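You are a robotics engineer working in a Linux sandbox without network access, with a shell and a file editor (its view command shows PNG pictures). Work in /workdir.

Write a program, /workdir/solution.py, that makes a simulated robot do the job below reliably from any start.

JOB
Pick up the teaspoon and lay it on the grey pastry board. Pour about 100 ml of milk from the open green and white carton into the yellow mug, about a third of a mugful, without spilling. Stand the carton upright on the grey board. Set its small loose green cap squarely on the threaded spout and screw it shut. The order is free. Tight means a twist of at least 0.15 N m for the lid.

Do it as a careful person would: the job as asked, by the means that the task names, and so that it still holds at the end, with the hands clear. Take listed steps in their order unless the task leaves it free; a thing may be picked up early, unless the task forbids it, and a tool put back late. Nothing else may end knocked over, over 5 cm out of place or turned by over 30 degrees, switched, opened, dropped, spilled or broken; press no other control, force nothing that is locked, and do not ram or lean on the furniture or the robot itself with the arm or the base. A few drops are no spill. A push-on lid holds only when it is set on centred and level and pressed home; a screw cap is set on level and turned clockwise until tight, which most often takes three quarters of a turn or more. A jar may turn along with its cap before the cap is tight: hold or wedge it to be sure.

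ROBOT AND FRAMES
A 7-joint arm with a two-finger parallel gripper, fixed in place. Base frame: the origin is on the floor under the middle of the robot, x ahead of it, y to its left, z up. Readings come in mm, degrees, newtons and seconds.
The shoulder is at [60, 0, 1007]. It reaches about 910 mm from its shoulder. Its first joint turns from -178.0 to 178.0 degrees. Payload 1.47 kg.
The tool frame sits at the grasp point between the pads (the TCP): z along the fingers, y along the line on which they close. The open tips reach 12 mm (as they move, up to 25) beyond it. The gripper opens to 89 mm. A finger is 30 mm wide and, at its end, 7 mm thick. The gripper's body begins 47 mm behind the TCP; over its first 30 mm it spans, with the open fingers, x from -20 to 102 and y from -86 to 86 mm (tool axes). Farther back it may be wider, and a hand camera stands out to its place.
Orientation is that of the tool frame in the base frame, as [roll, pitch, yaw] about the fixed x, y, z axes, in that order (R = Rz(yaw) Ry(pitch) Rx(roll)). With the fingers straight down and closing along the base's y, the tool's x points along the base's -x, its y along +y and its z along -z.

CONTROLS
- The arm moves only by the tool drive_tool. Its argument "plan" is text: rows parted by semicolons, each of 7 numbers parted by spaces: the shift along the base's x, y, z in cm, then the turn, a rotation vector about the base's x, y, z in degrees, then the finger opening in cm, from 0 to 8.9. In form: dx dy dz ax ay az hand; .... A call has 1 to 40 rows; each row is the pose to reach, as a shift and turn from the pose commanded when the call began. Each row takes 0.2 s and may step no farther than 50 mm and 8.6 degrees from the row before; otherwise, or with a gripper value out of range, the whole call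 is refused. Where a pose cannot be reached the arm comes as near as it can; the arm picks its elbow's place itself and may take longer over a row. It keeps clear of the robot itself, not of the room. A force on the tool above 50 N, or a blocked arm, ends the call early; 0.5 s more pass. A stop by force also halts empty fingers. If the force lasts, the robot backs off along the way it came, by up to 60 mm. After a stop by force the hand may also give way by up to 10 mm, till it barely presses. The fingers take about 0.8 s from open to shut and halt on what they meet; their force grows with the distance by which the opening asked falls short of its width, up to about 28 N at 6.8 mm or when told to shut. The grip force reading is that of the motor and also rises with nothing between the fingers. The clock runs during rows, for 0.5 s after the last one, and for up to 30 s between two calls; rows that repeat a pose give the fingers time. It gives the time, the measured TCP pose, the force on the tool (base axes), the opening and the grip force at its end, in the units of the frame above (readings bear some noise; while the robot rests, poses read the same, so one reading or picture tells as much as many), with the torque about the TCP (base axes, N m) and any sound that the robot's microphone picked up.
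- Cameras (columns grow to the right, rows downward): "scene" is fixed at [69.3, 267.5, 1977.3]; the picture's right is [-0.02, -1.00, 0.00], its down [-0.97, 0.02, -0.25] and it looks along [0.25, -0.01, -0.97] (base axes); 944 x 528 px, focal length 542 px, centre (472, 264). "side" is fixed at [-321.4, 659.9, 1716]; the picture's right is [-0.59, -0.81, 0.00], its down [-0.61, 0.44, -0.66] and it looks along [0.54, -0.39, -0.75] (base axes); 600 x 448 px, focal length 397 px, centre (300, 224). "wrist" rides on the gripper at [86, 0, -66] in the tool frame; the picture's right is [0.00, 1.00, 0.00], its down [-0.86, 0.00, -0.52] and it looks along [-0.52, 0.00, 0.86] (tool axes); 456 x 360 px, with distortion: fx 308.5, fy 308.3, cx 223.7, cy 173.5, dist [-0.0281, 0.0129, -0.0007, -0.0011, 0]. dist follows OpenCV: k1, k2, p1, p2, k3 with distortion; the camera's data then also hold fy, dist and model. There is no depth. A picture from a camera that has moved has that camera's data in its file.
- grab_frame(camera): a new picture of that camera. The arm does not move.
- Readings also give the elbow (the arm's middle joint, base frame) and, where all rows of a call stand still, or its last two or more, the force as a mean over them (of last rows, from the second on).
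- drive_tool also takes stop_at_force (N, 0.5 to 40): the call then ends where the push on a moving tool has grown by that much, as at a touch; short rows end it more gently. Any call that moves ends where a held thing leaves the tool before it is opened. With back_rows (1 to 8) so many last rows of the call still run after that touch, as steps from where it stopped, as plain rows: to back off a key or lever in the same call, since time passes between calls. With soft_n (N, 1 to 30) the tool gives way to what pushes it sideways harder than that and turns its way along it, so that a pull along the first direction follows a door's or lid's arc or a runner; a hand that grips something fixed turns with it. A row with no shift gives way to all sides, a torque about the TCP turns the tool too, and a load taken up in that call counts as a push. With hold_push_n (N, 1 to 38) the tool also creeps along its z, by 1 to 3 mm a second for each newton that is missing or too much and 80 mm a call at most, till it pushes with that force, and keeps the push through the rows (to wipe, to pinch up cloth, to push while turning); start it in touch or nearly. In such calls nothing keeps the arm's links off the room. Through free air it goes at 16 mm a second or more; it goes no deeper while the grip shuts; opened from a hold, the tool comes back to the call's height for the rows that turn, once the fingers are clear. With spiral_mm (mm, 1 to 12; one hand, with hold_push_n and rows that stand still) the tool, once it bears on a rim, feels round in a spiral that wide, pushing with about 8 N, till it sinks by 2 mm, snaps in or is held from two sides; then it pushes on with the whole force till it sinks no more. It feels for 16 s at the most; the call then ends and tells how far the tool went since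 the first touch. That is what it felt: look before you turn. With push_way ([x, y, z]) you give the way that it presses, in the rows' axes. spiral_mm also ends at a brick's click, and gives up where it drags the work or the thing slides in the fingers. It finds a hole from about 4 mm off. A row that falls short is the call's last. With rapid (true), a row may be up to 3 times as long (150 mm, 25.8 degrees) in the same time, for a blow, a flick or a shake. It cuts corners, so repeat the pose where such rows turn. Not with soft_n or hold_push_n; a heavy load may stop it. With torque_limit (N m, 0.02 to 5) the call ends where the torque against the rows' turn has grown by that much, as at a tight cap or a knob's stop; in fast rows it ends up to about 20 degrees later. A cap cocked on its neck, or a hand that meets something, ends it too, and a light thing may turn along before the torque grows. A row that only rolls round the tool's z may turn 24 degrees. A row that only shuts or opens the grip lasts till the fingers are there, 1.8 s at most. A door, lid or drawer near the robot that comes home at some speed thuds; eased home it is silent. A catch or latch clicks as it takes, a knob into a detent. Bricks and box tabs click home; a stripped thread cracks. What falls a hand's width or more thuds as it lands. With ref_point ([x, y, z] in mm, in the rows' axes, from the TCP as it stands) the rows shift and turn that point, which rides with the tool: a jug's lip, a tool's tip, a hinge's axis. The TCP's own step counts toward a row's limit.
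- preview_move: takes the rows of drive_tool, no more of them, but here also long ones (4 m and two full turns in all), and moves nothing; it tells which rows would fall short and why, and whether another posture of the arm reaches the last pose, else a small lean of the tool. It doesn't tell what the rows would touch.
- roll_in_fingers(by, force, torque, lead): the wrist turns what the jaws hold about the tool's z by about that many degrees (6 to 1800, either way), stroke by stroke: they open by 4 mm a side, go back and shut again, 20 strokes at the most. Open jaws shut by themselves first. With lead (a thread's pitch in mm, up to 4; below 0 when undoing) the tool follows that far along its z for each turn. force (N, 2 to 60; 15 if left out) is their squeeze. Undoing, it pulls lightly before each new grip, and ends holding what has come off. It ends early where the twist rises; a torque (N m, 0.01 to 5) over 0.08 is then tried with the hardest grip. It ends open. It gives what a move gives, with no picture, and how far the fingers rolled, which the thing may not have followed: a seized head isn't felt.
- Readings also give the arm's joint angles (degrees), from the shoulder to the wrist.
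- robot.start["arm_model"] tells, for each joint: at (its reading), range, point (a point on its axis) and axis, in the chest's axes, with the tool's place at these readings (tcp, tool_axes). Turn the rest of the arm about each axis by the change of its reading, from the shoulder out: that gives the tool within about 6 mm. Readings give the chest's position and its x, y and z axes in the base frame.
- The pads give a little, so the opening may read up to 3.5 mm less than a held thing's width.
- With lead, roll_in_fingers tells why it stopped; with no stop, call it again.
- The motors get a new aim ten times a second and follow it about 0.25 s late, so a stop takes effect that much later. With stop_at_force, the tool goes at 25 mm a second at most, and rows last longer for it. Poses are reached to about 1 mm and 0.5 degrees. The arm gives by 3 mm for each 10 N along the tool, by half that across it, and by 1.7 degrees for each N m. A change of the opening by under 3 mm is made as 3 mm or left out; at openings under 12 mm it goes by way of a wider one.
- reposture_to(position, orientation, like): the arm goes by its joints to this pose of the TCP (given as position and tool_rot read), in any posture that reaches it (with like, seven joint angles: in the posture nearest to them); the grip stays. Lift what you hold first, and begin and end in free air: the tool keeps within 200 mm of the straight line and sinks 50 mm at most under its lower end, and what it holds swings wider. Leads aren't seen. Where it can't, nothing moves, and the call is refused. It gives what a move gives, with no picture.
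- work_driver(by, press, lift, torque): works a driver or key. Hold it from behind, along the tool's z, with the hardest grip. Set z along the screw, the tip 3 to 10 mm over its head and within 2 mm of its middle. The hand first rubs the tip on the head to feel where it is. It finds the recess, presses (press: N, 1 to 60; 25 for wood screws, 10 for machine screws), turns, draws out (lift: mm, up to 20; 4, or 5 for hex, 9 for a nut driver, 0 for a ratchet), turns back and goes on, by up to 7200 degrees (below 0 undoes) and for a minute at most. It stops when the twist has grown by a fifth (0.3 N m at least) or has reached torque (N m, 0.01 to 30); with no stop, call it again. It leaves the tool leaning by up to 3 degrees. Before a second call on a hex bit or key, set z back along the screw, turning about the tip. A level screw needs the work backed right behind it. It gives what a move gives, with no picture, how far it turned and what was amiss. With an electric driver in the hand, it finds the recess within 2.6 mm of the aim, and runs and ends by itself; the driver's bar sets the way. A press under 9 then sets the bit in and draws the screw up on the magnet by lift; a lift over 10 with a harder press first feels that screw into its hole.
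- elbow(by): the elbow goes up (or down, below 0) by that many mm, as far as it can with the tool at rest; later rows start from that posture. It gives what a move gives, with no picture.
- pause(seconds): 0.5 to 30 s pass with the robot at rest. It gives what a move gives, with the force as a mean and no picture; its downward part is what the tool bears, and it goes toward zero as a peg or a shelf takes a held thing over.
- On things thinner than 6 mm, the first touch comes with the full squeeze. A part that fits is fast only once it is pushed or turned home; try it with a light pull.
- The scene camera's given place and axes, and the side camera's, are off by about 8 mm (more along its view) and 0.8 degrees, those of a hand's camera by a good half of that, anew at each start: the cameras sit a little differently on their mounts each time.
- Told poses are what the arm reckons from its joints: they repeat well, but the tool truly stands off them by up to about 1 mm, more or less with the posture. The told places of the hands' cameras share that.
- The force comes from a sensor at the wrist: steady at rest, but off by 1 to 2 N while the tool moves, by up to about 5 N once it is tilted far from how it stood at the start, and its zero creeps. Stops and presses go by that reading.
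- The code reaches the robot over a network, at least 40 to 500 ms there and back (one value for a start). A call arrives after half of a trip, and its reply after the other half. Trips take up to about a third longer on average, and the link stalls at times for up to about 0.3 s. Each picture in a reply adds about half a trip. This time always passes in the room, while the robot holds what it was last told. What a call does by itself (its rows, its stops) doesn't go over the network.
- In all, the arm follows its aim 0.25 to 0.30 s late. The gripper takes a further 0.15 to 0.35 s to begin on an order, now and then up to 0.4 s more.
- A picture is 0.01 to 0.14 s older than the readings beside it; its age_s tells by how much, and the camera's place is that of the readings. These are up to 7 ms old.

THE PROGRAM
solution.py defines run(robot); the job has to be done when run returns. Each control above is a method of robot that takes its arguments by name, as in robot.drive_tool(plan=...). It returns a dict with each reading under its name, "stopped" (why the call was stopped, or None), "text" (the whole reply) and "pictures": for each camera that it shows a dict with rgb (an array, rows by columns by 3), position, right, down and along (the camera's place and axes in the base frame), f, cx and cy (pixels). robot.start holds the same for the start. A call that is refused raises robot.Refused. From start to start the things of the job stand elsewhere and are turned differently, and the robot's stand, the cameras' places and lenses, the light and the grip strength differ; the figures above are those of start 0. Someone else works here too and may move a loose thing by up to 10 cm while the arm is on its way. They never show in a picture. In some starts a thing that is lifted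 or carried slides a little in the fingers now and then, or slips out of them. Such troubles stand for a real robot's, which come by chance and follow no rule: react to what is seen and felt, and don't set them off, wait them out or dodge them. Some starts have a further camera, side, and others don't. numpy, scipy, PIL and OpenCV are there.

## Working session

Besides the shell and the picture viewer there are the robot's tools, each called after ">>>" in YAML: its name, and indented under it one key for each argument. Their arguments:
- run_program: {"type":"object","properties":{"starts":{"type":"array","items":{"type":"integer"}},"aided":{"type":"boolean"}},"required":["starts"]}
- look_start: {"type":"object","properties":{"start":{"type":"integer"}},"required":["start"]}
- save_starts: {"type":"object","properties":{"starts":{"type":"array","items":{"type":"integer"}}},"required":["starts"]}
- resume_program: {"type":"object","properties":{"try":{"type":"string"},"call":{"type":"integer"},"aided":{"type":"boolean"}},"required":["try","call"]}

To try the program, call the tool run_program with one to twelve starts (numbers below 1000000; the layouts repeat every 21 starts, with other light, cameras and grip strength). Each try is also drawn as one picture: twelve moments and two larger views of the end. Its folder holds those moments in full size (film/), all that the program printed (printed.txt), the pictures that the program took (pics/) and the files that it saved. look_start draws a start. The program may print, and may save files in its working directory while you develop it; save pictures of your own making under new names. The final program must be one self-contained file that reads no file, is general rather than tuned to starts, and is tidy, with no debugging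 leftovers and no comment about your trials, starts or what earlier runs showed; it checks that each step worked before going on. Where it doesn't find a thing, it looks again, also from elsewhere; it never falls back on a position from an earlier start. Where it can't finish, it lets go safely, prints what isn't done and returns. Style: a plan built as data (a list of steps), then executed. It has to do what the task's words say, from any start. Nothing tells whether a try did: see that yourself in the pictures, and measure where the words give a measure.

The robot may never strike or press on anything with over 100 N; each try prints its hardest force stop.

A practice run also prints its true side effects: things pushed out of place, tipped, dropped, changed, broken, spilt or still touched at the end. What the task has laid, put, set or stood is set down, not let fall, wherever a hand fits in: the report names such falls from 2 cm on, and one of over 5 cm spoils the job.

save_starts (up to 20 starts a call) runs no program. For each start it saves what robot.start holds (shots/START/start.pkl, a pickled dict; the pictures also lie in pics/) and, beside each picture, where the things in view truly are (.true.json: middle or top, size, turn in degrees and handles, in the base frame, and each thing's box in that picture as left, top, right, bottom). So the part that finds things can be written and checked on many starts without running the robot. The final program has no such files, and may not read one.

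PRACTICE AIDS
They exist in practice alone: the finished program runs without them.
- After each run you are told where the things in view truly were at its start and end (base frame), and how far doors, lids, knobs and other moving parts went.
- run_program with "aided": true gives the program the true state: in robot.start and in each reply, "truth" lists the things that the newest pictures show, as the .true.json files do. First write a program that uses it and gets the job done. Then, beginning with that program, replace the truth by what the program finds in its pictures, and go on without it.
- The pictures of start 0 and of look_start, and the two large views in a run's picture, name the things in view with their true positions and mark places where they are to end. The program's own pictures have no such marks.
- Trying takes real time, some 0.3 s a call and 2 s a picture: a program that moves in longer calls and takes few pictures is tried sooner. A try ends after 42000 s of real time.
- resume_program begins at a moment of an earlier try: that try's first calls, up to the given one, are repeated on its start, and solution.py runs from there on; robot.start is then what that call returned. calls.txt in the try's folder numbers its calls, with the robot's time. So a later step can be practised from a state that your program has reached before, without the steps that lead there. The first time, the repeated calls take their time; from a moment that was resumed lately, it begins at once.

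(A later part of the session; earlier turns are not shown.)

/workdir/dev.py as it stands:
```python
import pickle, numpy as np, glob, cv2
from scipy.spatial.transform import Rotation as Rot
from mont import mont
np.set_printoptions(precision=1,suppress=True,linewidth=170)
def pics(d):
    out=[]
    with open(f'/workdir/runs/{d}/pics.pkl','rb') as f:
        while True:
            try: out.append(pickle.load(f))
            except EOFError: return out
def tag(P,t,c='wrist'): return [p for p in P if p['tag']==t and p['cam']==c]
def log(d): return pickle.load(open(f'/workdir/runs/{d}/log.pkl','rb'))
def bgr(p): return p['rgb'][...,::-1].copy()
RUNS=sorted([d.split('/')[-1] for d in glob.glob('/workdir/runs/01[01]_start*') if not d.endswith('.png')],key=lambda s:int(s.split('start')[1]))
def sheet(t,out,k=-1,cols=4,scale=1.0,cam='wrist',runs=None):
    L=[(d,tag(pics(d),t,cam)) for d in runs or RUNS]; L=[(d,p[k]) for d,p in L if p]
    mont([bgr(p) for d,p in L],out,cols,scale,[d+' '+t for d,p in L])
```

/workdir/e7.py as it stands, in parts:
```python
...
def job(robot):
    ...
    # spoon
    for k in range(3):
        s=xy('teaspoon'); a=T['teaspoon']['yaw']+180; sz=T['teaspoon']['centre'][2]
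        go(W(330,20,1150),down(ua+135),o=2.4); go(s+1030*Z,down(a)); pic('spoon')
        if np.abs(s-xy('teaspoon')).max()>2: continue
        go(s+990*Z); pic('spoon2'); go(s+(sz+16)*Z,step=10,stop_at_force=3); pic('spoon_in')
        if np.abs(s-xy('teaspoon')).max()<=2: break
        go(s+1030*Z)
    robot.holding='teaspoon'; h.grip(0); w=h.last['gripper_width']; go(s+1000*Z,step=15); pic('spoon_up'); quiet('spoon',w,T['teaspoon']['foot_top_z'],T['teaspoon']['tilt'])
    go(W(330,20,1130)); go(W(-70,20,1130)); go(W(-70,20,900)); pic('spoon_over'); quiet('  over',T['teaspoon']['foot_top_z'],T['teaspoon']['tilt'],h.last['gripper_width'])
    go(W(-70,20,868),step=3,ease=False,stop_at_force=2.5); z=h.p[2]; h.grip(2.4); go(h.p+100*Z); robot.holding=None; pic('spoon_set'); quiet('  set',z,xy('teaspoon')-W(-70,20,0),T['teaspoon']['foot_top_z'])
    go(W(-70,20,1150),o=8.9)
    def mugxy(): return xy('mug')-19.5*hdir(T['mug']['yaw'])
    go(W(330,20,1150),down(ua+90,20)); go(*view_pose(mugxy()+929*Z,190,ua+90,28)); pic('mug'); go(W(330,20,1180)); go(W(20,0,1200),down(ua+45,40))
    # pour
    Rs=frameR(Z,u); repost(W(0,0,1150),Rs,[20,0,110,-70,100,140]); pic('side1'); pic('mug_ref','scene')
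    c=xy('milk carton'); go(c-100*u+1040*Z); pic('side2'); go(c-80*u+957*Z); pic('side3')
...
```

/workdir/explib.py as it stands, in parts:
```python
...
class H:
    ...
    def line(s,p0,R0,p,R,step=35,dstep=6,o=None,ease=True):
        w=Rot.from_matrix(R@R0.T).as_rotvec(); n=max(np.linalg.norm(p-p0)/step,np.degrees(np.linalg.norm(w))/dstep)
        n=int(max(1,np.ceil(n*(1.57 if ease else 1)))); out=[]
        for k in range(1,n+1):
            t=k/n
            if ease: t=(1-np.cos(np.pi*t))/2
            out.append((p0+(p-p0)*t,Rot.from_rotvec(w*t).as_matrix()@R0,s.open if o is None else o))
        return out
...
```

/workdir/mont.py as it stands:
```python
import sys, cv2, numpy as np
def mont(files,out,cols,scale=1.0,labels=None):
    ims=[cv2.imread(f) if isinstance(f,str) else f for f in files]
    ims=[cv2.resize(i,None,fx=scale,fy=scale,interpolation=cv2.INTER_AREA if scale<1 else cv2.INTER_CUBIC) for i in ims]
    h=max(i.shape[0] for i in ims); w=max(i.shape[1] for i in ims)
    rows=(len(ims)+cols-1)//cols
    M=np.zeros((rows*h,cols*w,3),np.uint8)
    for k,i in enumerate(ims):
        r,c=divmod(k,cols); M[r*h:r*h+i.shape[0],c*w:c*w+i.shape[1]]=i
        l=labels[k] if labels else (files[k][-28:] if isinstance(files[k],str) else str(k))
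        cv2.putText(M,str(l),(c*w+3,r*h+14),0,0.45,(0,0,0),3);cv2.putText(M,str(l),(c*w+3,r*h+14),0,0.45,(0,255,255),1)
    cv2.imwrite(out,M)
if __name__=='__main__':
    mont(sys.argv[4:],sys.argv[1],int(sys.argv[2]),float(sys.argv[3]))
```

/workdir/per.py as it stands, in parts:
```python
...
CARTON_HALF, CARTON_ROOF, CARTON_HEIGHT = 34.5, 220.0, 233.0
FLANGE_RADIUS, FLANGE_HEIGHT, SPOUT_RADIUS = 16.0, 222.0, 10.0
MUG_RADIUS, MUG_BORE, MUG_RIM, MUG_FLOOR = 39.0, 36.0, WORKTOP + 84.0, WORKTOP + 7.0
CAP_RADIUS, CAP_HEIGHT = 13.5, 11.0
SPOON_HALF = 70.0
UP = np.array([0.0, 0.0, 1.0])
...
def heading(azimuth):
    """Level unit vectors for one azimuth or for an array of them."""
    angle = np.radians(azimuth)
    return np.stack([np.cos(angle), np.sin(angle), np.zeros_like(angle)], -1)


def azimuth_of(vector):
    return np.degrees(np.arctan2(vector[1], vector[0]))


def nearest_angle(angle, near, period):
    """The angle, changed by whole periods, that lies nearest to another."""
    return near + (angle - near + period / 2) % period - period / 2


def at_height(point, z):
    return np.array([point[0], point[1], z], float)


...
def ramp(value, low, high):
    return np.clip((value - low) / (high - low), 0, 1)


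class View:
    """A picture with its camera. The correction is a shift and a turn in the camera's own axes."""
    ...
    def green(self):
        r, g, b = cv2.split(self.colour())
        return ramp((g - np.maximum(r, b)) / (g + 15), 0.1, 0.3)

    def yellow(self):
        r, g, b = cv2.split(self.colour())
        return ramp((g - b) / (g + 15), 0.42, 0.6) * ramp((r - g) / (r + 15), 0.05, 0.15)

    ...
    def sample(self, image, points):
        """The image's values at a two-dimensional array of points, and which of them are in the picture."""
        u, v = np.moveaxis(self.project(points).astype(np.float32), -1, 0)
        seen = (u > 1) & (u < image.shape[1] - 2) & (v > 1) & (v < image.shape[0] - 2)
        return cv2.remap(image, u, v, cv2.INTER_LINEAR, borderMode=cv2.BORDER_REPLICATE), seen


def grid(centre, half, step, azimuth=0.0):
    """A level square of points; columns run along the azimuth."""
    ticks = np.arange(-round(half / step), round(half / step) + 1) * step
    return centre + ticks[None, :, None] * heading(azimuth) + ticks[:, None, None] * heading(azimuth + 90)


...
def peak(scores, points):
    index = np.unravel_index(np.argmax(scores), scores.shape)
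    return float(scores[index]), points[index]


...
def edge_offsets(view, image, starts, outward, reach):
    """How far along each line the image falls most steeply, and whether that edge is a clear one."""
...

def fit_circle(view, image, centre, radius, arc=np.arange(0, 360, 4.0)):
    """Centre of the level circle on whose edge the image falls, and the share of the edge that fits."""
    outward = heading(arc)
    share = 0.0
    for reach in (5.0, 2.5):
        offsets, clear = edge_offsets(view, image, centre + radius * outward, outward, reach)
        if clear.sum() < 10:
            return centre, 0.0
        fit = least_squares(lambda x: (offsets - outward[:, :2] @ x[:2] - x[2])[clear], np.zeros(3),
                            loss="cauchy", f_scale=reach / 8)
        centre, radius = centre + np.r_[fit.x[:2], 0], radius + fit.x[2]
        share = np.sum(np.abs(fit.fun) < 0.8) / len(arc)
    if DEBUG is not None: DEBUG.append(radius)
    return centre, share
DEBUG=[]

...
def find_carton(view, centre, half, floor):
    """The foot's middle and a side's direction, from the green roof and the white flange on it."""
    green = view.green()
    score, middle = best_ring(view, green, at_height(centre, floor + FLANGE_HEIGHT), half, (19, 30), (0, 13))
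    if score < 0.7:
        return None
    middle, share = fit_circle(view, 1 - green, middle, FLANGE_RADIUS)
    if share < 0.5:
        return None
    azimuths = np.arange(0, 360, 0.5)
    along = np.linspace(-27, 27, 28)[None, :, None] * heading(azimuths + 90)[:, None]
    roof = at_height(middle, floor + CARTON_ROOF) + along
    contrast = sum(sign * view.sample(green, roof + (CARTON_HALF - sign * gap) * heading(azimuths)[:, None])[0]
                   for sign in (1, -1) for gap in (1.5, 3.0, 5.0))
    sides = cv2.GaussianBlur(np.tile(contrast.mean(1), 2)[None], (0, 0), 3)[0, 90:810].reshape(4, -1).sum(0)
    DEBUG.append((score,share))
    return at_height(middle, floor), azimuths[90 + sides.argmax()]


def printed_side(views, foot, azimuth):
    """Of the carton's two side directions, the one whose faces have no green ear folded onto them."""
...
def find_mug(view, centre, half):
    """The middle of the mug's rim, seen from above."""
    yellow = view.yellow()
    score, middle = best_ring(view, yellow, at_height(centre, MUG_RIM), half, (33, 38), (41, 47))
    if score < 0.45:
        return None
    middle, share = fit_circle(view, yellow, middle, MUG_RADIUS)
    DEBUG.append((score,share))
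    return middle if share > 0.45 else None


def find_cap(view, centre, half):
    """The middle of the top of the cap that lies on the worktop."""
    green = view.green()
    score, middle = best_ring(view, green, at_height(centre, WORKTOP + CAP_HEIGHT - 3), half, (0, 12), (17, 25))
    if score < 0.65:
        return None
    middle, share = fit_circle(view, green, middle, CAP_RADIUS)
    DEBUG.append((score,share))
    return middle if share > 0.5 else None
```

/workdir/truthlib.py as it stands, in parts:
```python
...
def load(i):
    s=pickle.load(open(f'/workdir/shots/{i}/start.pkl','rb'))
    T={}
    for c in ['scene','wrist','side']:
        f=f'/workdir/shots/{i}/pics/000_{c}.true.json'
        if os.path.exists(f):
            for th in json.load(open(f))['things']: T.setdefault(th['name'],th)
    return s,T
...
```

```bash
cd /workdir; cat > t_find.py <<'E'
from dev import *
from per import *
import per,sys
F=pickle.load(open('fixes.pkl','rb'))
def r(x): return np.round(x,2)
for d in RUNS:
    P=pics(d); fix=F[d][1]; T=tag(P,'s2')[0]['truth']; ua=T['mug']['yaw']; o=d[4:]
    mug=np.array(T['mug']['centre'])-19.5*heading(ua); cen=mug-60*heading(ua)
    if sys.argv[1]=='carton':
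      for t in ('s2','s3','s4','carton','carton_set','spout0','spout1'):
        for q in tag(P,t)[-1:]:
            if 'milk carton' not in q['truth']: o+=' | %s n/a'%t; continue
            c=q['truth']['milk carton']; fl=c['foot_top_z'][0]; f=find_carton(View(q,fix),cen if t[1]in'234' else np.array(c['centre'])+[20,10,0],260 if t[1]in'234' else 130,fl)
            o+=' | %s '%t+('None' if f is None else '%s %.0f s%.2f %.2f r%.1f'%((f[0]-c['centre'])[:2],nearest_angle(f[1]-c['yaw'],0,90),*per.DEBUG[-1],per.DEBUG[-2]))
      c=tag(P,'carton')[0]['truth']['milk carton']
      o+=' side %.0f'%nearest_angle(printed_side([View(tag(P,t)[0],fix) for t in ('s1','s2','s3','s4')],at_height(c['centre'],845),c['yaw'])-c['yaw'],45,180)
    if sys.argv[1]=='mug':
      for t in ('s2','s3','s4','spoon','mug','level','level2'):
        for q in tag(P,t)[-1:]:
            f=find_mug(View(q,fix),cen,260); o+=' | %s '%t+('None' if f is None else '%s s%.2f %.2f r%.1f'%((f-mug)[:2],*per.DEBUG[-1],per.DEBUG[-2]))
    if sys.argv[1]=='cap':
      for t in ('s2','s3','s4','mug','cap','cap2'):
        for q in tag(P,t)[-1:]:
            f=find_cap(View(q,fix),cen,260); c=(tag(P,'cap') or tag(P,'mug'))[0]['truth']['lid']['centre']; o+=' | %s '%t+('None' if f is None else '%s s%.2f %.2f r%.1f'%((f-c)[:2],*per.DEBUG[-1],per.DEBUG[-2]))
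    print(o)
E
for k in carton mug cap; do python3 t_find.py $k; done
```

```text
start0 | s2 [-0.8  0.5] 0 s0.99 0.99 r16.8 | s3 None | s4 [-0.3 -0. ] 0 s0.99 0.84 r16.9 | carton [-0.8 -0. ] 0 s0.99 0.91 r16.7 | carton_set [-1.  0.] 0 s1.00 0.93 r16.4 | spout0 [-1.4 -0.1] -5 s0.99 0.77 r16.2 | spout1 [-0.4  0.1] -2 s1.00 0.87 r16.3 side 90
start2 | s2 [-0.6 -1.5] 0 s0.86 1.00 r17.0 | s3 [-0.7 -1.3] 4 s0.88 0.66 r17.3 | s4 [-0.4 -2. ] 0 s0.95 0.66 r17.0 | carton [-0.4 -1.7] 0 s0.93 0.91 r16.8 | carton_set [-0.4 -0.9] -0 s0.91 1.00 r16.8 | spout0 [-0.2 -1.5] -0 s0.97 0.82 r16.9 | spout1 [ 0.9 -0.6] 0 s0.97 0.83 r16.8 side 90
start3 | s2 [-0.6  2.3] 0 s0.94 0.94 r17.2 | s3 [-0.   2.2] 0 s0.88 0.73 r17.3 | s4 None | carton [-0.5  1.4] 0 s0.98 1.00 r16.9 | carton_set [-0.9  1.7] -0 s0.90 1.00 r16.8 | spout0 [-1.2  1.1] -1 s0.97 0.83 r16.8 | spout1 [-1.1  0.1] 0 s0.97 0.83 r16.7 side 90
start4 | s2 None | s3 None | s4 None | carton [ 0.9 -0.4] -0 s0.97 1.00 r16.9 | carton_set [ 0.5 -0. ] 0 s0.91 1.00 r16.5 | spout0 [ 0.9 -0.4] 2 s0.95 0.84 r16.2 | spout1 [1.1 1.3] 0 s0.98 0.84 r16.3 side 90
start5 | s2 [ 0.5 -0.6] -2 s0.99 0.61 r16.9 | s3 None | s4 None | carton [ 0.4 -0.6] -0 s0.99 1.00 r17.0 | carton_set [ 0.1 -0.8] 0 s0.92 1.00 r16.7 | spout0 [-0.2  0. ] -0 s0.97 0.88 r16.8 | spout1 [ 0.6 -0.2] 2 s0.97 0.86 r16.8 side 90
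start6 | s2 [-0.7  0.7] -0 s1.00 1.00 r16.8 | s3 [-1.  1.] 0 s0.85 0.71 r17.1 | s4 [ 0.1 -0.1] 0 s0.77 0.63 r17.0 | carton [-0.5  0.3] 0 s0.99 1.00 r16.7 | carton_set [ 0.  -0.4] 0 s0.99 0.92 r16.7 | spout0 [-0.9 -0.9] 0 s0.99 0.77 r16.8 | spout1 [0.4 0.6] 0 s1.00 0.87 r16.7 side 90
start7 | s2 [0.5 0. ] 1 s0.93 1.00 r17.3 | s3 [-0.4  0.3] 2 s0.84 0.72 r17.5 | s4 None | carton [ 0.4 -0.2] 0 s0.99 0.92 r17.0 | carton_set [ 0.6 -0.1] 0 s0.99 0.96 r17.0 | spout0 [0. 0.] 0 s0.96 0.79 r17.2 | spout1 [0.8 0.5] 0 s1.00 0.84 r17.0 side 90
start8 | s2 [-0.3  0.8] -1 s0.92 1.00 r17.1 | s3 [-0.5  0.4] -0 s0.86 0.68 r17.4 | s4 [-0.5 -0.2] -1 s0.95 0.68 r17.1 | carton [-0.4  0.4] 0 s0.97 1.00 r16.9 | carton_set [-0.2  0.1] 0 s0.93 1.00 r16.7 | spout0 [-1.5  0. ] -0 s0.95 0.86 r16.5 | spout1 [-0.8  0.5] 2 s0.99 0.86 r16.6 side 90
start9 | s2 [-0.7  0. ] 2 s0.76 0.84 r17.1 | s3 [-0.4  0.6] 0 s0.85 0.67 r17.3 | s4 [ 0.3 -0.7] 0 s0.87 0.79 r17.0 | carton [-0.3 -0.1] -0 s0.98 1.00 r16.9 | carton_set [ 0.3 -1.2] 0 s0.95 1.00 r16.8 | spout0 [-0.5 -0.5] -1 s0.98 0.91 r16.9 | spout1 [0.8 0. ] 0 s0.98 0.90 r16.9 side 90
start10 | s2 [-0.  -0.1] 2 s1.00 0.81 r17.1 | s3 None | s4 [ 0.9 -0.7] -0 s0.78 0.63 r17.3 | carton [-0.2 -0.4] 0 s1.00 0.88 r16.9 | carton_set [-0.9  0.6] 0 s1.00 0.91 r16.8 | spout0 [-0.8 -0. ] 0 s0.99 0.82 r16.9 | spout1 [0.4 0.5] 0 s1.00 0.83 r16.9 side 90
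start11 | s2 [-0.7 -0.6] -2 s0.78 1.00 r17.0 | s3 [-0.1 -1.2] 4 s0.88 0.63 r17.2 | s4 [ 0.3 -0.7] -0 s0.94 0.64 r17.0 | carton [-0.6 -0.9] 0 s0.97 1.00 r16.8 | carton_set [-0.4 -0.7] -0 s0.95 1.00 r16.6 | spout0 [-0.9 -1. ] -0 s0.97 0.87 r16.5 | spout1 [-0.3  0.7] 2 s0.98 0.88 r16.4 side 90
start12 | s2 [-0.1 -1.1] 0 s1.00 0.97 r17.3 | s3 [-0.9 -1.1] 2 s0.86 0.63 r17.3 | s4 None | carton [-0.5 -1.1] 0 s0.99 0.99 r17.0 | carton_set [ 0. -1.] 0 s0.98 0.92 r16.8 | spout0 [-0.  -1.2] -6 s0.97 0.73 r16.6 | spout1 [0.3 0.7] 3 s1.00 0.86 r16.6 side 90
start13 | s2 None | s3 [ 1.7 -0.6] 4 s0.92 0.74 r17.2 | s4 [ 1.4 -0.3] 0 s0.88 0.68 r16.9 | carton [ 1.1 -0.3] -0 s0.92 1.00 r16.7 | carton_set [ 0.8 -0.6] 0 s0.92 0.90 r16.2 | spout0 [ 1.1 -0.3] 4 s0.96 0.83 r15.6 | spout1 [1.6 1.1] 6 s0.99 0.83 r15.6 side 90
start14 | s2 [0.9 0.4] -0 s0.99 1.00 r17.3 | s3 [0.4 0.1] 2 s0.89 0.68 r17.6 | s4 [ 1.1 -0.5] -0 s0.78 0.63 r17.4 | carton [0.9 0.1] 0 s0.99 0.90 r17.2 | carton_set [1.  0.4] -0 s0.99 0.94 r17.2 side 90
start15 | s2 [-0.6  0.6] -1 s0.89 0.91 r17.0 | s3 [-0.9  0.7] -4 s0.79 0.66 r17.3 | s4 None | carton [-0.3  0.5] 0 s0.99 0.97 r16.8 | carton_set [-1.   0.5] 0 s0.99 0.94 r16.7 | spout0 [-1.1 -0.5] 0 s0.97 0.82 r16.8 | spout1 [ 0.  -0.1] 2 s1.00 0.87 r16.6 side 90
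start19 | s2 None | s3 None | s4 None | carton [ 1.  -0.1] 0 s0.96 0.92 r17.1 | carton_set [1.1 0. ] 0 s0.83 0.96 r16.9 | spout0 [ 0.6 -0.2] 0 s0.94 0.86 r17.0 | spout1 [ 0.7 -0.1] 2 s0.99 0.88 r17.0 side 90
start0 | s2 [1.1 0.5] s0.63 0.51 r39.3 | s3 [0.5 0.3] s0.58 0.67 r39.4 | s4 None | spoon [ 0.3 -0.2] s0.74 0.54 r39.6 | mug [ 0.5 -0. ] s0.89 0.76 r39.5 | level [ 0.6 -0.3] s0.46 0.80 r39.5 | level2 [ 0.5 -0.5] s0.59 0.87 r39.6
start2 | s2 None | s3 [ 1.5 -0.6] s0.55 0.53 r39.6 | s4 None | spoon [ 0.5 -0.7] s0.73 0.56 r40.1 | mug [ 1.3 -1.1] s0.87 0.62 r39.8 | level [ 1.2 -1.1] s0.87 0.63 r39.7
start3 | s2 None | s3 None | s4 None | spoon [-0.3  0.2] s0.72 0.62 r39.8 | mug [-0.9 -0.5] s0.86 0.61 r39.9 | level None | level2 [-0.7 -0.5] s0.50 0.77 r39.6
start4 | s2 None | s3 [0.5 0. ] s0.56 0.47 r37.9 | s4 None | spoon [1.3 1.3] s0.72 0.57 r40.0 | mug [1.8 0.1] s0.88 0.69 r39.4 | level [2.4 0.3] s0.88 0.67 r39.3
start5 | s2 None | s3 None | s4 None | spoon [ 1.3 -0.8] s0.71 0.53 r39.8 | mug [ 1.5 -1.1] s0.89 0.69 r39.5 | level None | level2 [ 1.5 -0.9] s0.57 0.72 r39.6
start6 | s2 [0.9 2.4] s0.61 0.62 r39.3 | s3 [0.8 1.8] s0.58 0.60 r39.5 | s4 None | spoon [0.8 1.2] s0.74 0.62 r39.9 | mug [1.2 1.3] s0.88 0.74 r39.5 | level [1.2 1.4] s0.89 0.73 r39.6
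start7 | s2 None | s3 None | s4 None | spoon [0.8 0.7] s0.72 0.60 r40.1 | mug [1.7 0.1] s0.87 0.60 r39.5 | level [ 1.6 -0. ] s0.87 0.56 r39.6
start8 | s2 None | s3 [1.1 0.8] s0.55 0.52 r39.7 | s4 None | spoon [-0.1  0.6] s0.75 0.60 r39.9 | mug [0.7 0.7] s0.79 0.62 r39.5 | level [0.6 0.8] s0.79 0.59 r39.5
start9 | s2 [0.2 2. ] s0.60 0.54 r39.2 | s3 [0.9 1. ] s0.58 0.53 r39.5 | s4 None | spoon [0.6 0.1] s0.75 0.52 r39.7 | mug [0.6 0.2] s0.87 0.66 r39.5 | level [0.5 0.2] s0.87 0.60 r39.7
start10 | s2 None | s3 None | s4 None | spoon [-0.4  0.9] s0.71 0.59 r39.9 | mug [0.2 0.5] s0.86 0.68 r39.8 | level [0.5 0.4] s0.86 0.64 r39.8
start11 | s2 [0.9 1. ] s0.61 0.47 r39.2 | s3 [0.8 0. ] s0.54 0.59 r39.6 | s4 None | spoon [-0.1  0.4] s0.71 0.58 r39.7 | mug [ 0.3 -0.7] s0.88 0.59 r39.5 | level [ 0.6 -1. ] s0.88 0.62 r39.4
start12 | s2 None | s3 None | s4 None | spoon [-0.3  0.4] s0.72 0.59 r40.0 | mug [ 0.6 -0.8] s0.86 0.56 r39.8 | level [ 0.6 -0.8] s0.86 0.57 r39.8
start13 | s2 [2.5 1.3] s0.61 0.48 r39.5 | s3 [2.4 0.4] s0.55 0.57 r39.5 | s4 None | spoon [0.8 1.5] s0.71 0.60 r40.2 | mug [2.3 0.2] s0.86 0.72 r39.3 | level [ 2.1 -0.1] s0.87 0.68 r39.6
start14 | s2 None | s3 None | s4 None | spoon [1.4 0.8] s0.74 0.48 r39.9 | mug [2.1 0.2] s0.86 0.56 r39.8
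start15 | s2 [1.2 2.6] s0.56 0.47 r39.2 | s3 [1.3 0.4] s0.53 0.46 r39.7 | s4 None | spoon [0.  0.5] s0.71 0.61 r39.8 | mug [0.6 0.1] s0.87 0.61 r39.8 | level [0.9 0.1] s0.87 0.61 r39.7
start19 | s2 [3.8 2.8] s0.61 0.51 r39.4 | s3 None | s4 None | spoon [1.8 1.2] s0.71 0.62 r40.0 | mug [3.4 0.3] s0.88 0.59 r39.6 | level None | level2 [2.5 0.6] s0.57 0.73 r39.7
start0 | s2 [0.1 1.8] s0.99 0.70 r14.2 | s3 [-0.6  0.5] s1.00 0.77 r14.3 | s4 [-0.8  1.6] s0.97 0.68 r13.6 | mug [1.1 2.1] s0.99 0.62 r14.2 | cap [-0.6  2.3] s1.00 0.72 r14.2 | cap2 [-0.7  1.3] s0.98 0.72 r13.3
start2 | s2 [0.2 0.4] s1.00 0.66 r14.5 | s3 [ 0.2 -0.7] s1.00 0.71 r14.8 | s4 None | mug [1.  0.5] s1.00 0.69 r14.6 | cap [-0.   0.8] s1.00 0.71 r14.6 | cap2 [-0.1  0.3] s0.97 0.64 r14.0
start3 | s2 [0.1 1.2] s1.00 0.88 r14.3 | s3 [-0.7  0.3] s1.00 0.68 r14.6 | s4 None | mug [ 0.2 -0.3] s1.00 0.84 r14.4 | cap [0.8 0.9] s1.00 0.77 r14.4 | cap2 [0.5 0.8] s0.98 0.67 r14.0
start4 | s2 [1.3 1.8] s0.99 0.64 r13.8 | s3 [ 1.3 -0.3] s0.99 0.63 r14.2 | s4 [-0.1  1.8] s0.98 0.53 r14.5 | mug [1.  0.7] s0.99 0.67 r13.4 | cap [1.1 2. ] s1.00 0.73 r14.3 | cap2 [0.5 1.3] s0.96 0.64 r13.8
start5 | s2 [1.  0.3] s1.00 0.72 r14.4 | s3 [ 1.2 -1.3] s1.00 0.67 r14.8 | s4 [2.5 2. ] s0.96 0.59 r14.6 | mug [ 2.  -1.3] s1.00 0.81 r14.5 | cap [1.2 1. ] s1.00 0.76 r13.9 | cap2 [1.3 1.1] s0.97 0.76 r13.8
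start6 | s2 [-0.2  2.1] s0.99 0.78 r14.2 | s3 [-0.1  0.7] s1.00 0.63 r14.7 | s4 None | mug [1.9 1.9] s0.99 0.80 r14.5 | cap [0.  2.2] s1.00 0.77 r14.3 | cap2 [0.3 2.2] s0.98 0.66 r13.9
start7 | s2 [0.5 1.1] s1.00 0.69 r13.9 | s3 [0.4 0. ] s1.00 0.67 r14.6 | s4 None | mug [1.1 0.9] s1.00 0.83 r14.1 | cap [-0.3  1.7] s1.00 0.71 r14.0 | cap2 [0.2 1.2] s0.99 0.63 r13.9
start8 | s2 [-0.   2.3] s1.00 0.76 r14.0 | s3 [0.4 1.5] s1.00 0.63 r14.4 | s4 None | mug [1.1 2.2] s1.00 0.69 r14.5 | cap [-0.1  3. ] s1.00 0.77 r14.1 | cap2 [-0.9  2.3] s0.98 0.72 r13.6
start9 | s2 [-0.4  1.2] s1.00 0.74 r14.0 | s3 [ 0.3 -0.1] s1.00 0.63 r14.7 | s4 None | mug [1.3 0.7] s1.00 0.73 r14.3 | cap [-0.5  1.5] s1.00 0.72 r14.1 | cap2 [-0.4  1.9] s0.99 0.60 r14.7
start10 | s2 [-0.6  1.7] s1.00 0.78 r14.1 | s3 [0.3 0.2] s1.00 0.68 r14.4 | s4 [0.1 4.1] s0.98 0.62 r15.7 | mug [0.6 1.1] s0.99 0.71 r14.5 | cap [-1.   1.8] s1.00 0.73 r13.9 | cap2 [-1.   1.8] s0.95 0.62 r13.8
start11 | s2 [-0.8 -0.4] s1.00 0.80 r14.2 | s3 [ 0.  -1.2] s0.99 0.69 r14.4 | s4 None | mug [ 0.8 -0.4] s1.00 0.77 r14.4 | cap [-0.7  0.2] s1.00 0.78 r13.9 | cap2 [-0.4  1. ] s0.98 0.58 r14.2
start12 | s2 [0.1 0.5] s0.99 0.72 r13.9 | s3 [ 0.1 -0.8] s1.00 0.64 r14.4 | s4 [0.1 2. ] s0.97 0.71 r15.0 | mug [0.9 0.1] s0.99 0.62 r14.1 | cap [-0.4  0.3] s1.00 0.69 r13.9 | cap2 [-0.1  1.2] s0.98 0.66 r14.3
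start13 | s2 [1.1 0.8] s1.00 0.84 r14.2 | s3 [1.6 0.3] s1.00 0.64 r14.4 | s4 None | mug [1.7 1.2] s1.00 0.66 r14.1 | cap [0.8 1.9] s1.00 0.71 r14.2 | cap2 [0.7 1.5] s0.98 0.76 r13.6
start14 | s2 [1.2 1.2] s1.00 0.64 r14.4 | s3 [1.2 0.1] s1.00 0.73 r14.8 | s4 [-49.7 133.4] s0.67 0.53 r10.2 | mug [2.1 1.1] s1.00 0.71 r14.6
start15 | s2 [-0.1  1.4] s1.00 0.76 r14.2 | s3 [0.1 0.2] s1.00 0.67 r14.6 | s4 [-0.2  1.4] s0.98 0.69 r13.9 | mug [0.6 0.9] s1.00 0.78 r14.5 | cap [-0.5  1.3] s1.00 0.67 r14.1 | cap2 [-0.4  1.3] s0.98 0.76 r13.8
start19 | s2 [1.6 1.7] s0.98 0.69 r13.5 | s3 [2.2 0.6] s0.99 0.66 r14.2 | s4 [1.8 4.5] s0.99 0.67 r15.3 | mug [3.1 1.4] s0.99 0.82 r13.9 | cap [1.8 2.5] s1.00 0.73 r14.3 | cap2 [1.1 1.7] s0.98 0.64 r13.7
```

```bash
cd /workdir; python3 - <<'E'
import re
s=open('src/b_view.py').read()
a=s.index('def fit_circle'); b=s.index('DEBUG=[]')
s=s[:a]+'''def fit_outline(view, image, centre, rings):
    """Place a round thing, given as (radius, height over the centre) rings, so that the image falls
    along its outline. Returns its centre and the share of the outline that fits."""
    outward = heading(np.arange(0, 360, 4.0))
    margin = share = 0.0
    for reach in (5.0, 2.5):
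        edges = np.array([centre + height * UP + radius * outward for radius, height in rings])
        edges = view.place + (edges - view.place) * (centre[2] - view.place[2]) / (edges[..., 2:] - view.place[2])
        outline = edges[np.sum(edges * outward, 2).argmax(0), np.arange(len(outward))]
        offsets, clear = edge_offsets(view, image, outline + margin * outward, outward, reach)
        if clear.sum() < 10:
            return centre, 0.0
        fit = least_squares(lambda x: (offsets - outward[:, :2] @ x[:2] - x[2])[clear], np.zeros(3),
                            loss="cauchy", f_scale=reach / 8)
        centre, margin = centre + np.r_[fit.x[:2], 0], margin + fit.x[2]
        share = np.sum(np.abs(fit.fun) < 1.0) / len(outward)
    DEBUG.append((offsets,clear)); DEBUG.append(margin)
    return centre, share * (abs(margin) < 2.5)
'''+s[b:]
open('src/b_view.py','w').write(s)
s=open('src/c_find.py').read()
s=s.replace("fit_circle(view, 1 - green, middle, FLANGE_RADIUS)","fit_outline(view, 1 - green, middle,\n                                [(FLANGE_RADIUS, 0), (SPOUT_RADIUS, CARTON_HEIGHT - FLANGE_HEIGHT)])")
s=s.replace("fit_circle(view, yellow, middle, MUG_RADIUS)","fit_outline(view, yellow, middle, [(MUG_RADIUS, 0), (MUG_RADIUS - 1, MUG_FLOOR - MUG_RIM)])")
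s=s.replace("fit_circle(view, green, middle, CAP_RADIUS)","fit_outline(view, green, middle, [(CAP_RADIUS, 2), (CAP_RADIUS, 3 - CAP_HEIGHT)])")
open('src/c_find.py','w').write(s)
E
cat src/a_head.py src/b_view.py src/c_find.py > per.py
python3 - <<'E'
from dev import *
from per import *
import per
F=pickle.load(open('fixes.pkl','rb'))
L=[]
for d,t in [('010_start3','level'),('010_start3','mug'),('011_start12','s2'),('011_start12','mug')]:
    P=pics(d); fix=F[d][1]; T=tag(P,'s2')[0]['truth']; ua=T['mug']['yaw']; mug=at_height(np.array(T['mug']['centre'])-19.5*heading(ua),929)
    v=View(tag(P,t)[0],fix); g=grid(mug,75,0.4,ua)[::-1]
    L+= [v.sample(v.pixels,g)[0][...,::-1].copy(), cv2.cvtColor((v.sample(v.yellow(),g)[0]*255).astype('u1'),cv2.COLOR_GRAY2BGR)]
    for im in L[-2:]: cv2.circle(im,(188,188),int(39/0.4),(255,0,0),1)
    print(v.sample(v.pixels,mug+np.arange(30,46,1.)[None,:,None]*heading(np.array([ua+60,ua+240]))[:,None])[0].transpose(0,2,1))
mont(L,'v/a.png',4)
E
```

```text
[[[ 99 112 124 132 149 160 203 223 190 139  57  25  25  22  22  25]
  [ 67  75  81  85  97 106 150 167 127  78  24  13  16  14  13  17]
  [ 48  53  55  51  55  47  60  58  32  15   2   5  11   9   8  10]]

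 [[ 69  80  97 112 122 125 126 146 159 197 221  92  30  25  30  57]
  [ 40  46  59  69  70  68  68  90 100 149 189  77  25  24  29  54]
  [ 24  29  42  47  43  37  36  52  46  68 109  36  17  22  28  52]]]
[[[138 148 158 167 178 184 227 255 230 169  70  27  26  22  25  34]
  [ 55  61  67  74  85  93 153 196 157  97  30  13  17  13  16  24]
  [  3   4   3   3   4   2  40  68  45  21   1   5  11   8  10  16]]

 [[138 147 149 151 149 146 149 173 181 236 236  93  34  31  42  78]
  [ 58  63  62  64  63  60  60  83  98 174 201  74  29  28  39  74]
  [  3   3   2   4   4   2   0  11  12  68 105  30  23  28  39  71]]]
[[[137 142 145 147 152 172 198 213 191 148  92  57  38  32  30  32]
  [ 62  67  71  74  80 104 134 154 137 100  54  31  21  21  21  23]
  [  3   4   2   0   0  14  36  55  49  31  10   5   8  13  15  18]]

 [[ 31  31  30  31  39  61  99 139 177 192 172 115  65  36  32  33]
  [  5   5   4   2   5  19  48  85 124 145 134  88  46  24  24  26]
  [  2   2   1   0   0   0   5  20  43  62  59  33  12   6  14  20]]]
[[[140 146 155 162 169 173 206 221 184 125  52  21  18  19  23  26]
  [ 55  61  70  78  86  96 141 163 118  65  20   8   9  10  15  17]
  [  2   1   2   4   5   5  34  51  28   9   0   2   5   5   8  10]]

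 [[121 127 131 132 132 133 139 162 173 215 186  85  45  40  36  49]
  [ 51  54  54  54  54  54  60  83 103 164 153  68  38  35  31  42]
  [  2   2   2   2   1   1   1   8   8  50  63  32  29  31  27  37]]]
```

View /workdir/v/a.png

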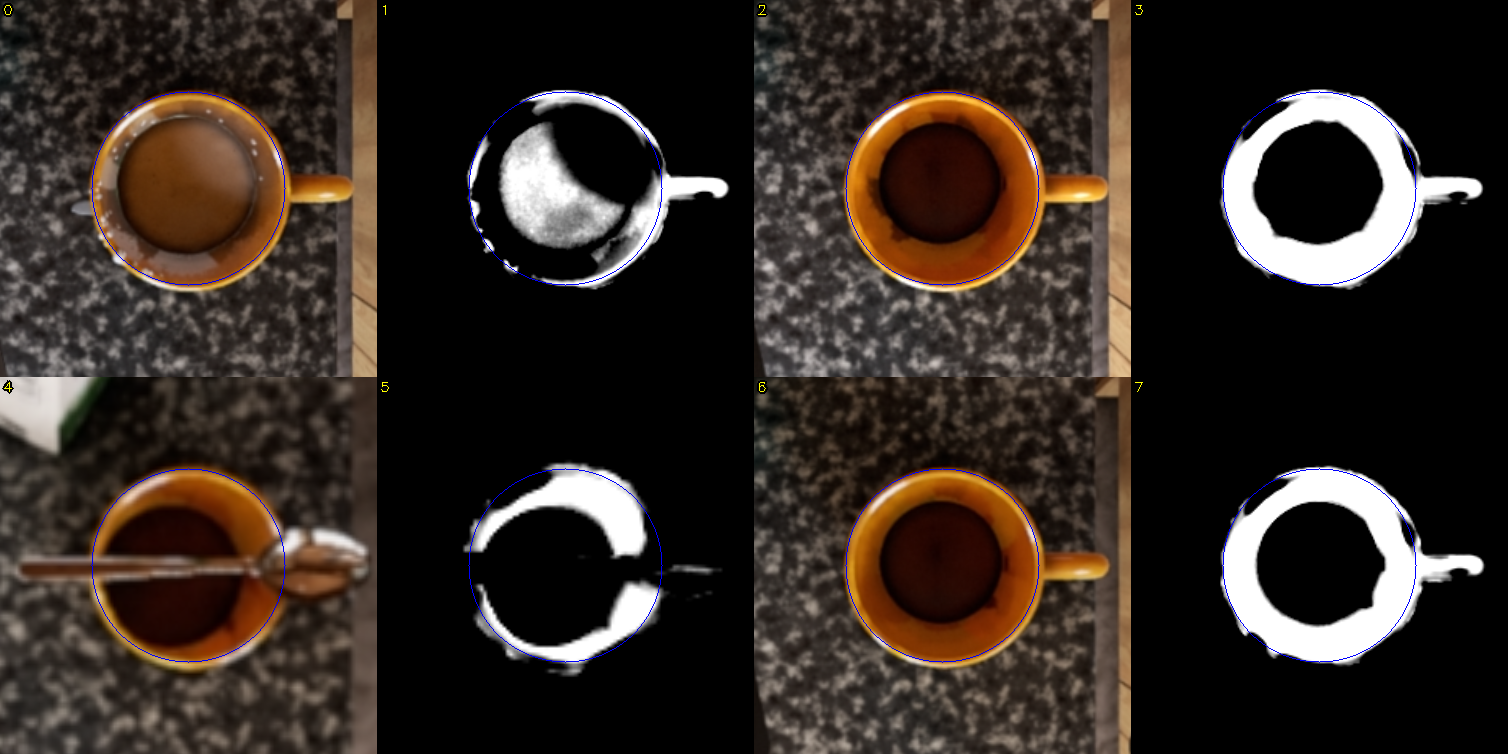

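```bash
cd /workdir; python3 - <<'E'
s=open('src/b_view.py').read()
s=s.replace("""        r, g, b = cv2.split(self.colour())
        return ramp((g - b) / (g + 15), 0.42, 0.6) * ramp((r - g) / (r + 15), 0.05, 0.15)""","""        r, _, b = cv2.split(self.colour())
        return ramp(r - b, 15, 150)""")
open('src/b_view.py','w').write(s)
s=open('src/c_find.py').read()
s=s.replace("(33, 38), (41, 47))\n    if score < 0.45","(35, 39), (42, 48))\n    if score < 0.45")
s+='''
def find_spoon(view, centre, half, z):
    """Score, middle and bowl direction of the spoon: a handle and a bowl unlike what lies on both sides."""
    step = 1.0
    colour = cv2.cvtColor(view.colour() / 255, cv2.COLOR_RGB2Lab) * np.float32([0.5, 1, 1])
    best = (-1.0, None, None)
    for azimuth in np.arange(0, 180, 3.0):
        points = grid(at_height(centre, z), half + SPOON_HALF + 10, step, azimuth)
        values, seen = view.sample(colour, points)
        values = cv2.blur(values, (17, 3))

        def standing_out(gap):
            sides = [np.linalg.norm(values - np.roll(values, shift, 0), axis=2) for shift in (gap, -gap)]
            return np.minimum(np.minimum(*sides), 22) / 22 * seen

        handle, bowl = cv2.blur(standing_out(9), (91, 3)), cv2.blur(standing_out(18), (25, 9))
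        beyond = cv2.blur(standing_out(9), (9, 3))
        near = np.linalg.norm(points[..., :2] - centre[:2], axis=2) <= half
        for sign in (1, -1):
            scores = 0.75 * np.roll(handle, 22 * sign, 1) + 0.25 * np.roll(bowl, -50 * sign, 1) \\
                - 0.15 * np.roll(beyond, 82 * sign, 1)
            score, place = peak(scores * near, points)
            if score > best[0]:
                best = (score, place, azimuth + 90 - 90 * sign)
    return best


def milk_level(view, mug):
    """Height of the dark line where the milk meets the mug's far wall, and how dark it is."""
    away = azimuth_of(mug - view.place) + np.arange(-60, 61, 2.0)
    heights = np.arange(MUG_FLOOR - 5, MUG_RIM - 12, 0.25)
    shade, _ = view.sample(view.shade(), at_height(mug, 0) + heights[:, None, None] * UP + MUG_BORE * heading(away))
    return heights, np.median(shade,1)
'''
open('src/c_find.py','w').write(s)
E
cat src/a_head.py src/b_view.py src/c_find.py > per.py
for k in mug cap; do python3 t_find.py $k | awk 'NR%3==1'; done
cat > t_spoon.py <<'E'
from dev import *
from per import *
import per,time
F=pickle.load(open('fixes.pkl','rb'))
for d in RUNS:
    P=pics(d); fix=F[d][1]; o=d[4:]; ua=tag(P,'s2')[0]['truth']['mug']['yaw']
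    for t in ('s2','s3','carton','spoon','spoon_set','mug'):
        q=tag(P,t)[-1]; c=q['truth'].get('teaspoon') if t!='mug' else tag(P,'s2')[0]['truth']['teaspoon']
        if c is None: continue
        z=c['foot_top_z'][0]+7; t0=time.time()
        s,p,a=find_spoon(View(q,fix),np.array(c['centre'])+[10,-10,0],40,z); e=p-c['centre']
        o+=' | %s %.2f [%.0f %.0f] %.0f'%(t,s,e@heading(c['yaw']),e@heading(c['yaw']+90),nearest_angle(a-c['yaw'],0,360))
    print(o,'%.1fs'%(time.time()-t0))
E
python3 t_spoon.py
```

```text
start0 | s2 [-0.1 -0.8] s0.61 0.67 r1.0 | s3 [-0.3 -0.9] s0.59 0.59 r1.0 | s4 None | spoon [-0.1 -0.9] s0.60 0.57 r0.9 | mug [-0.1 -0.7] s0.85 0.92 r0.9 | level [-0.  -0.9] s0.77 0.92 r1.0 | level2 [ 0.1 -0.9] s0.67 0.83 r0.9
start4 | s2 [ 1.1 -0.3] s0.68 0.68 r1.2 | s3 [ 0.8 -0.5] s0.64 0.63 r1.1 | s4 None | spoon [ 1.9 -0.4] s0.59 0.64 r1.0 | mug [ 0.7 -0.4] s0.87 0.91 r1.1 | level [ 1.3 -0.2] s0.87 0.91 r1.1
start7 | s2 [ 0.7 -0.6] s0.58 0.54 r1.5 | s3 [ 0.5 -0.7] s0.59 0.60 r1.4 | s4 None | spoon [ 0.8 -0.2] s0.59 0.46 r1.2 | mug [ 0.7 -0.6] s0.85 0.88 r1.2 | level [ 0.6 -0.6] s0.87 0.88 r1.2
start10 | s2 [-0.4 -0. ] s0.62 0.60 r1.3 | s3 [0.1 0.5] s0.63 0.79 r0.7 | s4 None | spoon [ 0.3 -0.8] s0.56 0.68 r0.8 | mug [-0.4 -0.2] s0.86 0.84 r1.2 | level [-0.2 -0.2] s0.86 0.86 r1.2
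start13 | s2 [ 1.2 -0.6] s0.64 0.67 r1.3 | s3 [1.5 0.3] s0.65 0.72 r0.5 | s4 None | spoon [ 1.7 -0.2] s0.59 0.61 r0.7 | mug [ 1.1 -0.3] s0.87 0.91 r1.0 | level [ 1.1 -0.7] s0.88 0.88 r1.1
start19 | s2 [2.2 0.4] s0.63 0.59 r1.3 | s3 [2.4 1.1] s0.59 0.71 r0.6 | s4 None | spoon None | mug [ 2.2 -0.2] s0.86 0.84 r1.3 | level [ 2.3 -0.2] s0.78 0.86 r1.2 | level2 [ 1.9 -0.1] s0.72 0.64 r1.1
start0 | s2 [-0.1  1.6] s0.99 0.76 r0.0 | s3 [-1.1  0.2] s1.00 0.78 r0.0 | s4 [-0.6  2.1] s0.97 0.72 r-0.6 | mug None | cap [-1.4  1.6] s1.00 0.82 r-0.7 | cap2 [-0.8  2.2] s0.98 0.88 r-0.8
start4 | s2 [0.  1.3] s0.99 0.76 r-0.6 | s3 [ 0.5 -0.1] s0.99 0.70 r0.1 | s4 [0.7 1.5] s0.98 0.86 r-0.6 | mug [ 1.3 -0.3] s0.99 0.72 r-1.5 | cap [0.5 1.2] s1.00 0.84 r-0.7 | cap2 [-0.   1.5] s0.96 0.78 r-0.9
start7 | s2 [-0.4  0.6] s1.00 0.63 r-0.0 | s3 [-0.4 -0.5] s1.00 0.78 r0.1 | s4 None | mug [ 0.4 -0.3] s1.00 0.76 r-1.6 | cap [-1.   1.2] s1.00 0.81 r-0.7 | cap2 [-0.   1.4] s0.99 0.88 r-0.7
start10 | s2 [-1.3  1.3] s1.00 0.70 r-0.2 | s3 [-0.5 -0.5] s1.00 0.74 r-0.4 | s4 [-0.7  2.3] s0.98 0.78 r-0.6 | mug [-0.4  0.8] s0.99 0.71 r-1.0 | cap [-1.   1.4] s1.00 0.90 r-0.7 | cap2 [-1.4  2. ] s0.95 0.89 r-0.9
start13 | s2 [0.6 0.6] s1.00 0.79 r-0.0 | s3 [1.2 0.3] s1.00 0.69 r0.2 | s4 None | mug [1.6 1.3] s1.00 0.73 r-0.3 | cap [0.1 1.3] s1.00 0.88 r-0.6 | cap2 [0.2 1.9] s0.98 0.83 r-0.9
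start19 | s2 [1.6 1.7] s0.98 0.70 r-0.5 | s3 [1.9 0.4] s0.99 0.70 r0.0 | s4 [1.6 2.6] s0.99 0.79 r-0.8 | mug [2.2 0.5] s0.99 0.68 r-1.6 | cap [1.2 1.8] s1.00 0.80 r-0.7 | cap2 [0.7 1.9] s0.98 0.82 r-0.8
start0 | s2 0.79 [1 -1] 0 | s3 0.75 [2 -1] 3 | carton 0.60 [-5 -2] -180 | spoon 0.67 [20 32] 6 | spoon_set 0.58 [2 1] 3 | mug 0.64 [4 28] 153 0.9s
start2 | s2 0.83 [4 -1] 0 | s3 0.77 [4 0] 3 | carton 0.65 [2 10] -180 | spoon 0.66 [25 32] 9 | spoon_set 0.72 [2 1] 0 | mug 0.64 [8 29] 150 0.9s
start3 | s2 0.82 [0 -1] 0 | s3 0.80 [3 -1] 3 | carton 0.68 [-9 6] -174 | spoon 0.69 [20 31] 9 | spoon_set 0.68 [-2 0] 0 | mug 0.66 [5 27] 153 0.7s
start4 | s2 0.75 [1 0] 0 | s3 0.78 [4 0] 3 | carton 0.78 [4 -2] -3 | spoon 0.71 [11 1] 3 | spoon_set 0.63 [10 6] -177 | mug 0.67 [47 7] -30 0.9s
start5 | s2 0.77 [-4 1] -180 | s3 0.83 [2 2] 3 | carton 0.79 [8 -4] -3 | spoon 0.65 [14 -30] -6 | spoon_set 0.61 [1 2] 3 | mug 0.72 [47 7] -30 0.8s
start6 | s2 0.83 [-1 0] 0 | s3 0.81 [2 1] 3 | carton 0.63 [2 1] 0 | spoon 0.71 [10 1] 3 | spoon_set 0.64 [9 6] -177 | mug 0.71 [46 8] -30 0.8s
start7 | s2 0.81 [2 0] 0 | s3 0.78 [4 0] 3 | carton 0.64 [-3 9] -177 | spoon 0.68 [20 32] 6 | spoon_set 0.55 [2 1] -180 | mug 0.63 [47 7] -33 0.8s
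start8 | s2 0.81 [0 0] 0 | s3 0.84 [2 0] 3 | carton 0.70 [-3 8] -177 | spoon 0.71 [15 31] 9 | spoon_set 0.00 [23 -169] 48 | mug 0.94 [1 -5] -6 0.8s
start9 | s2 0.81 [1 -1] 0 | s3 0.84 [3 0] 3 | carton 0.65 [19 -29] 9 | spoon 0.71 [13 31] 9 | spoon_set 0.68 [2 0] 1 | mug 0.73 [45 6] -30 0.8s
start10 | s2 0.72 [1 -2] 0 | s3 0.82 [2 1] 3 | carton 0.79 [-3 -4] -6 | spoon 0.78 [10 -2] 0 | spoon_set 0.68 [11 4] -177 | mug 0.70 [8 29] 150 0.8s
start11 | s2 0.84 [0 -2] 0 | s3 0.83 [2 -1] 3 | carton 0.67 [-5 2] -171 | spoon 0.71 [42 28] -6 | spoon_set 0.63 [1 0] 3 | mug 0.72 [43 -8] 33 0.8s
start12 | s2 0.71 [3 -2] 0 | s3 0.75 [4 -1] 3 | carton 0.67 [-25 -2] -3 | spoon 0.67 [13 30] 9 | spoon_set 0.62 [2 1] 3 | mug 0.67 [47 6] -27 0.9s
start13 | s2 0.76 [3 0] 0 | s3 0.82 [4 1] 3 | carton 0.66 [-1 9] -177 | spoon 0.66 [34 5] 30 | spoon_set 0.66 [9 6] -176 | mug 0.68 [44 -6] 33 0.8s
start14 | s2 0.70 [4 1] 0 | s3 0.83 [2 0] 3 | carton 0.62 [-3 3] -171 | spoon 0.66 [8 -27] -9 | spoon_set 0.56 [3 6] -177 | mug 0.66 [47 7] -33 0.9s
start15 | s2 0.70 [1 -1] 0 | s3 0.77 [2 0] 3 | carton 0.64 [6 -34] -156 | spoon 0.69 [7 -1] 3 | spoon_set 0.63 [6 5] -177 | mug 0.68 [42 -7] 33 0.8s
start19 | s2 0.79 [2 0] 0 | s3 0.81 [4 1] 0 | carton 0.57 [23 39] 138 | spoon 0.70 [18 32] 6 | spoon_set 0.56 [3 6] -176 | mug 0.70 [46 8] -30 0.8s
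```

```bash
cd /workdir; python3 - <<'E'
from dev import *
from per import *
import per
F=pickle.load(open('fixes.pkl','rb'))
L=[];N=[]
for d in ['010_start0','010_start3','010_start5','010_start19']:
  P=pics(d); fix=F[d][1]; T=tag(P,'s2')[0]['truth']; ua=T['mug']['yaw']; mug=at_height(np.array(T['mug']['centre'])-19.5*heading(ua),929)
  for t in ('mug','spoon_up','level','level2'):
    v=View(tag(P,t)[-1],fix); m=find_mug(v,mug,30)
    if m is None: print(d,t,'none'); m=mug
    away=azimuth_of(m-v.place)+np.arange(-180,180,1.); hs=np.arange(935,835,-0.25)
    im=v.sample(v.pixels,at_height(m,0)+hs[:,None,None]*UP+36*heading(away))[0][...,::-1].copy()
    im=(255*(im/255.)**0.6).astype('u1')
    for z in range(840,935,10): cv2.line(im,(0,(935-z)*4),(20,(935-z)*4),(255,255,255),1); cv2.putText(im,str(z),(22,(935-z)*4+4),0,0.35,(255,255,255),1)
    L.append(im); N.append(d+t)
mont(L,'v/a.png',4,1.0,N)
E
```

```text
(no output)
```

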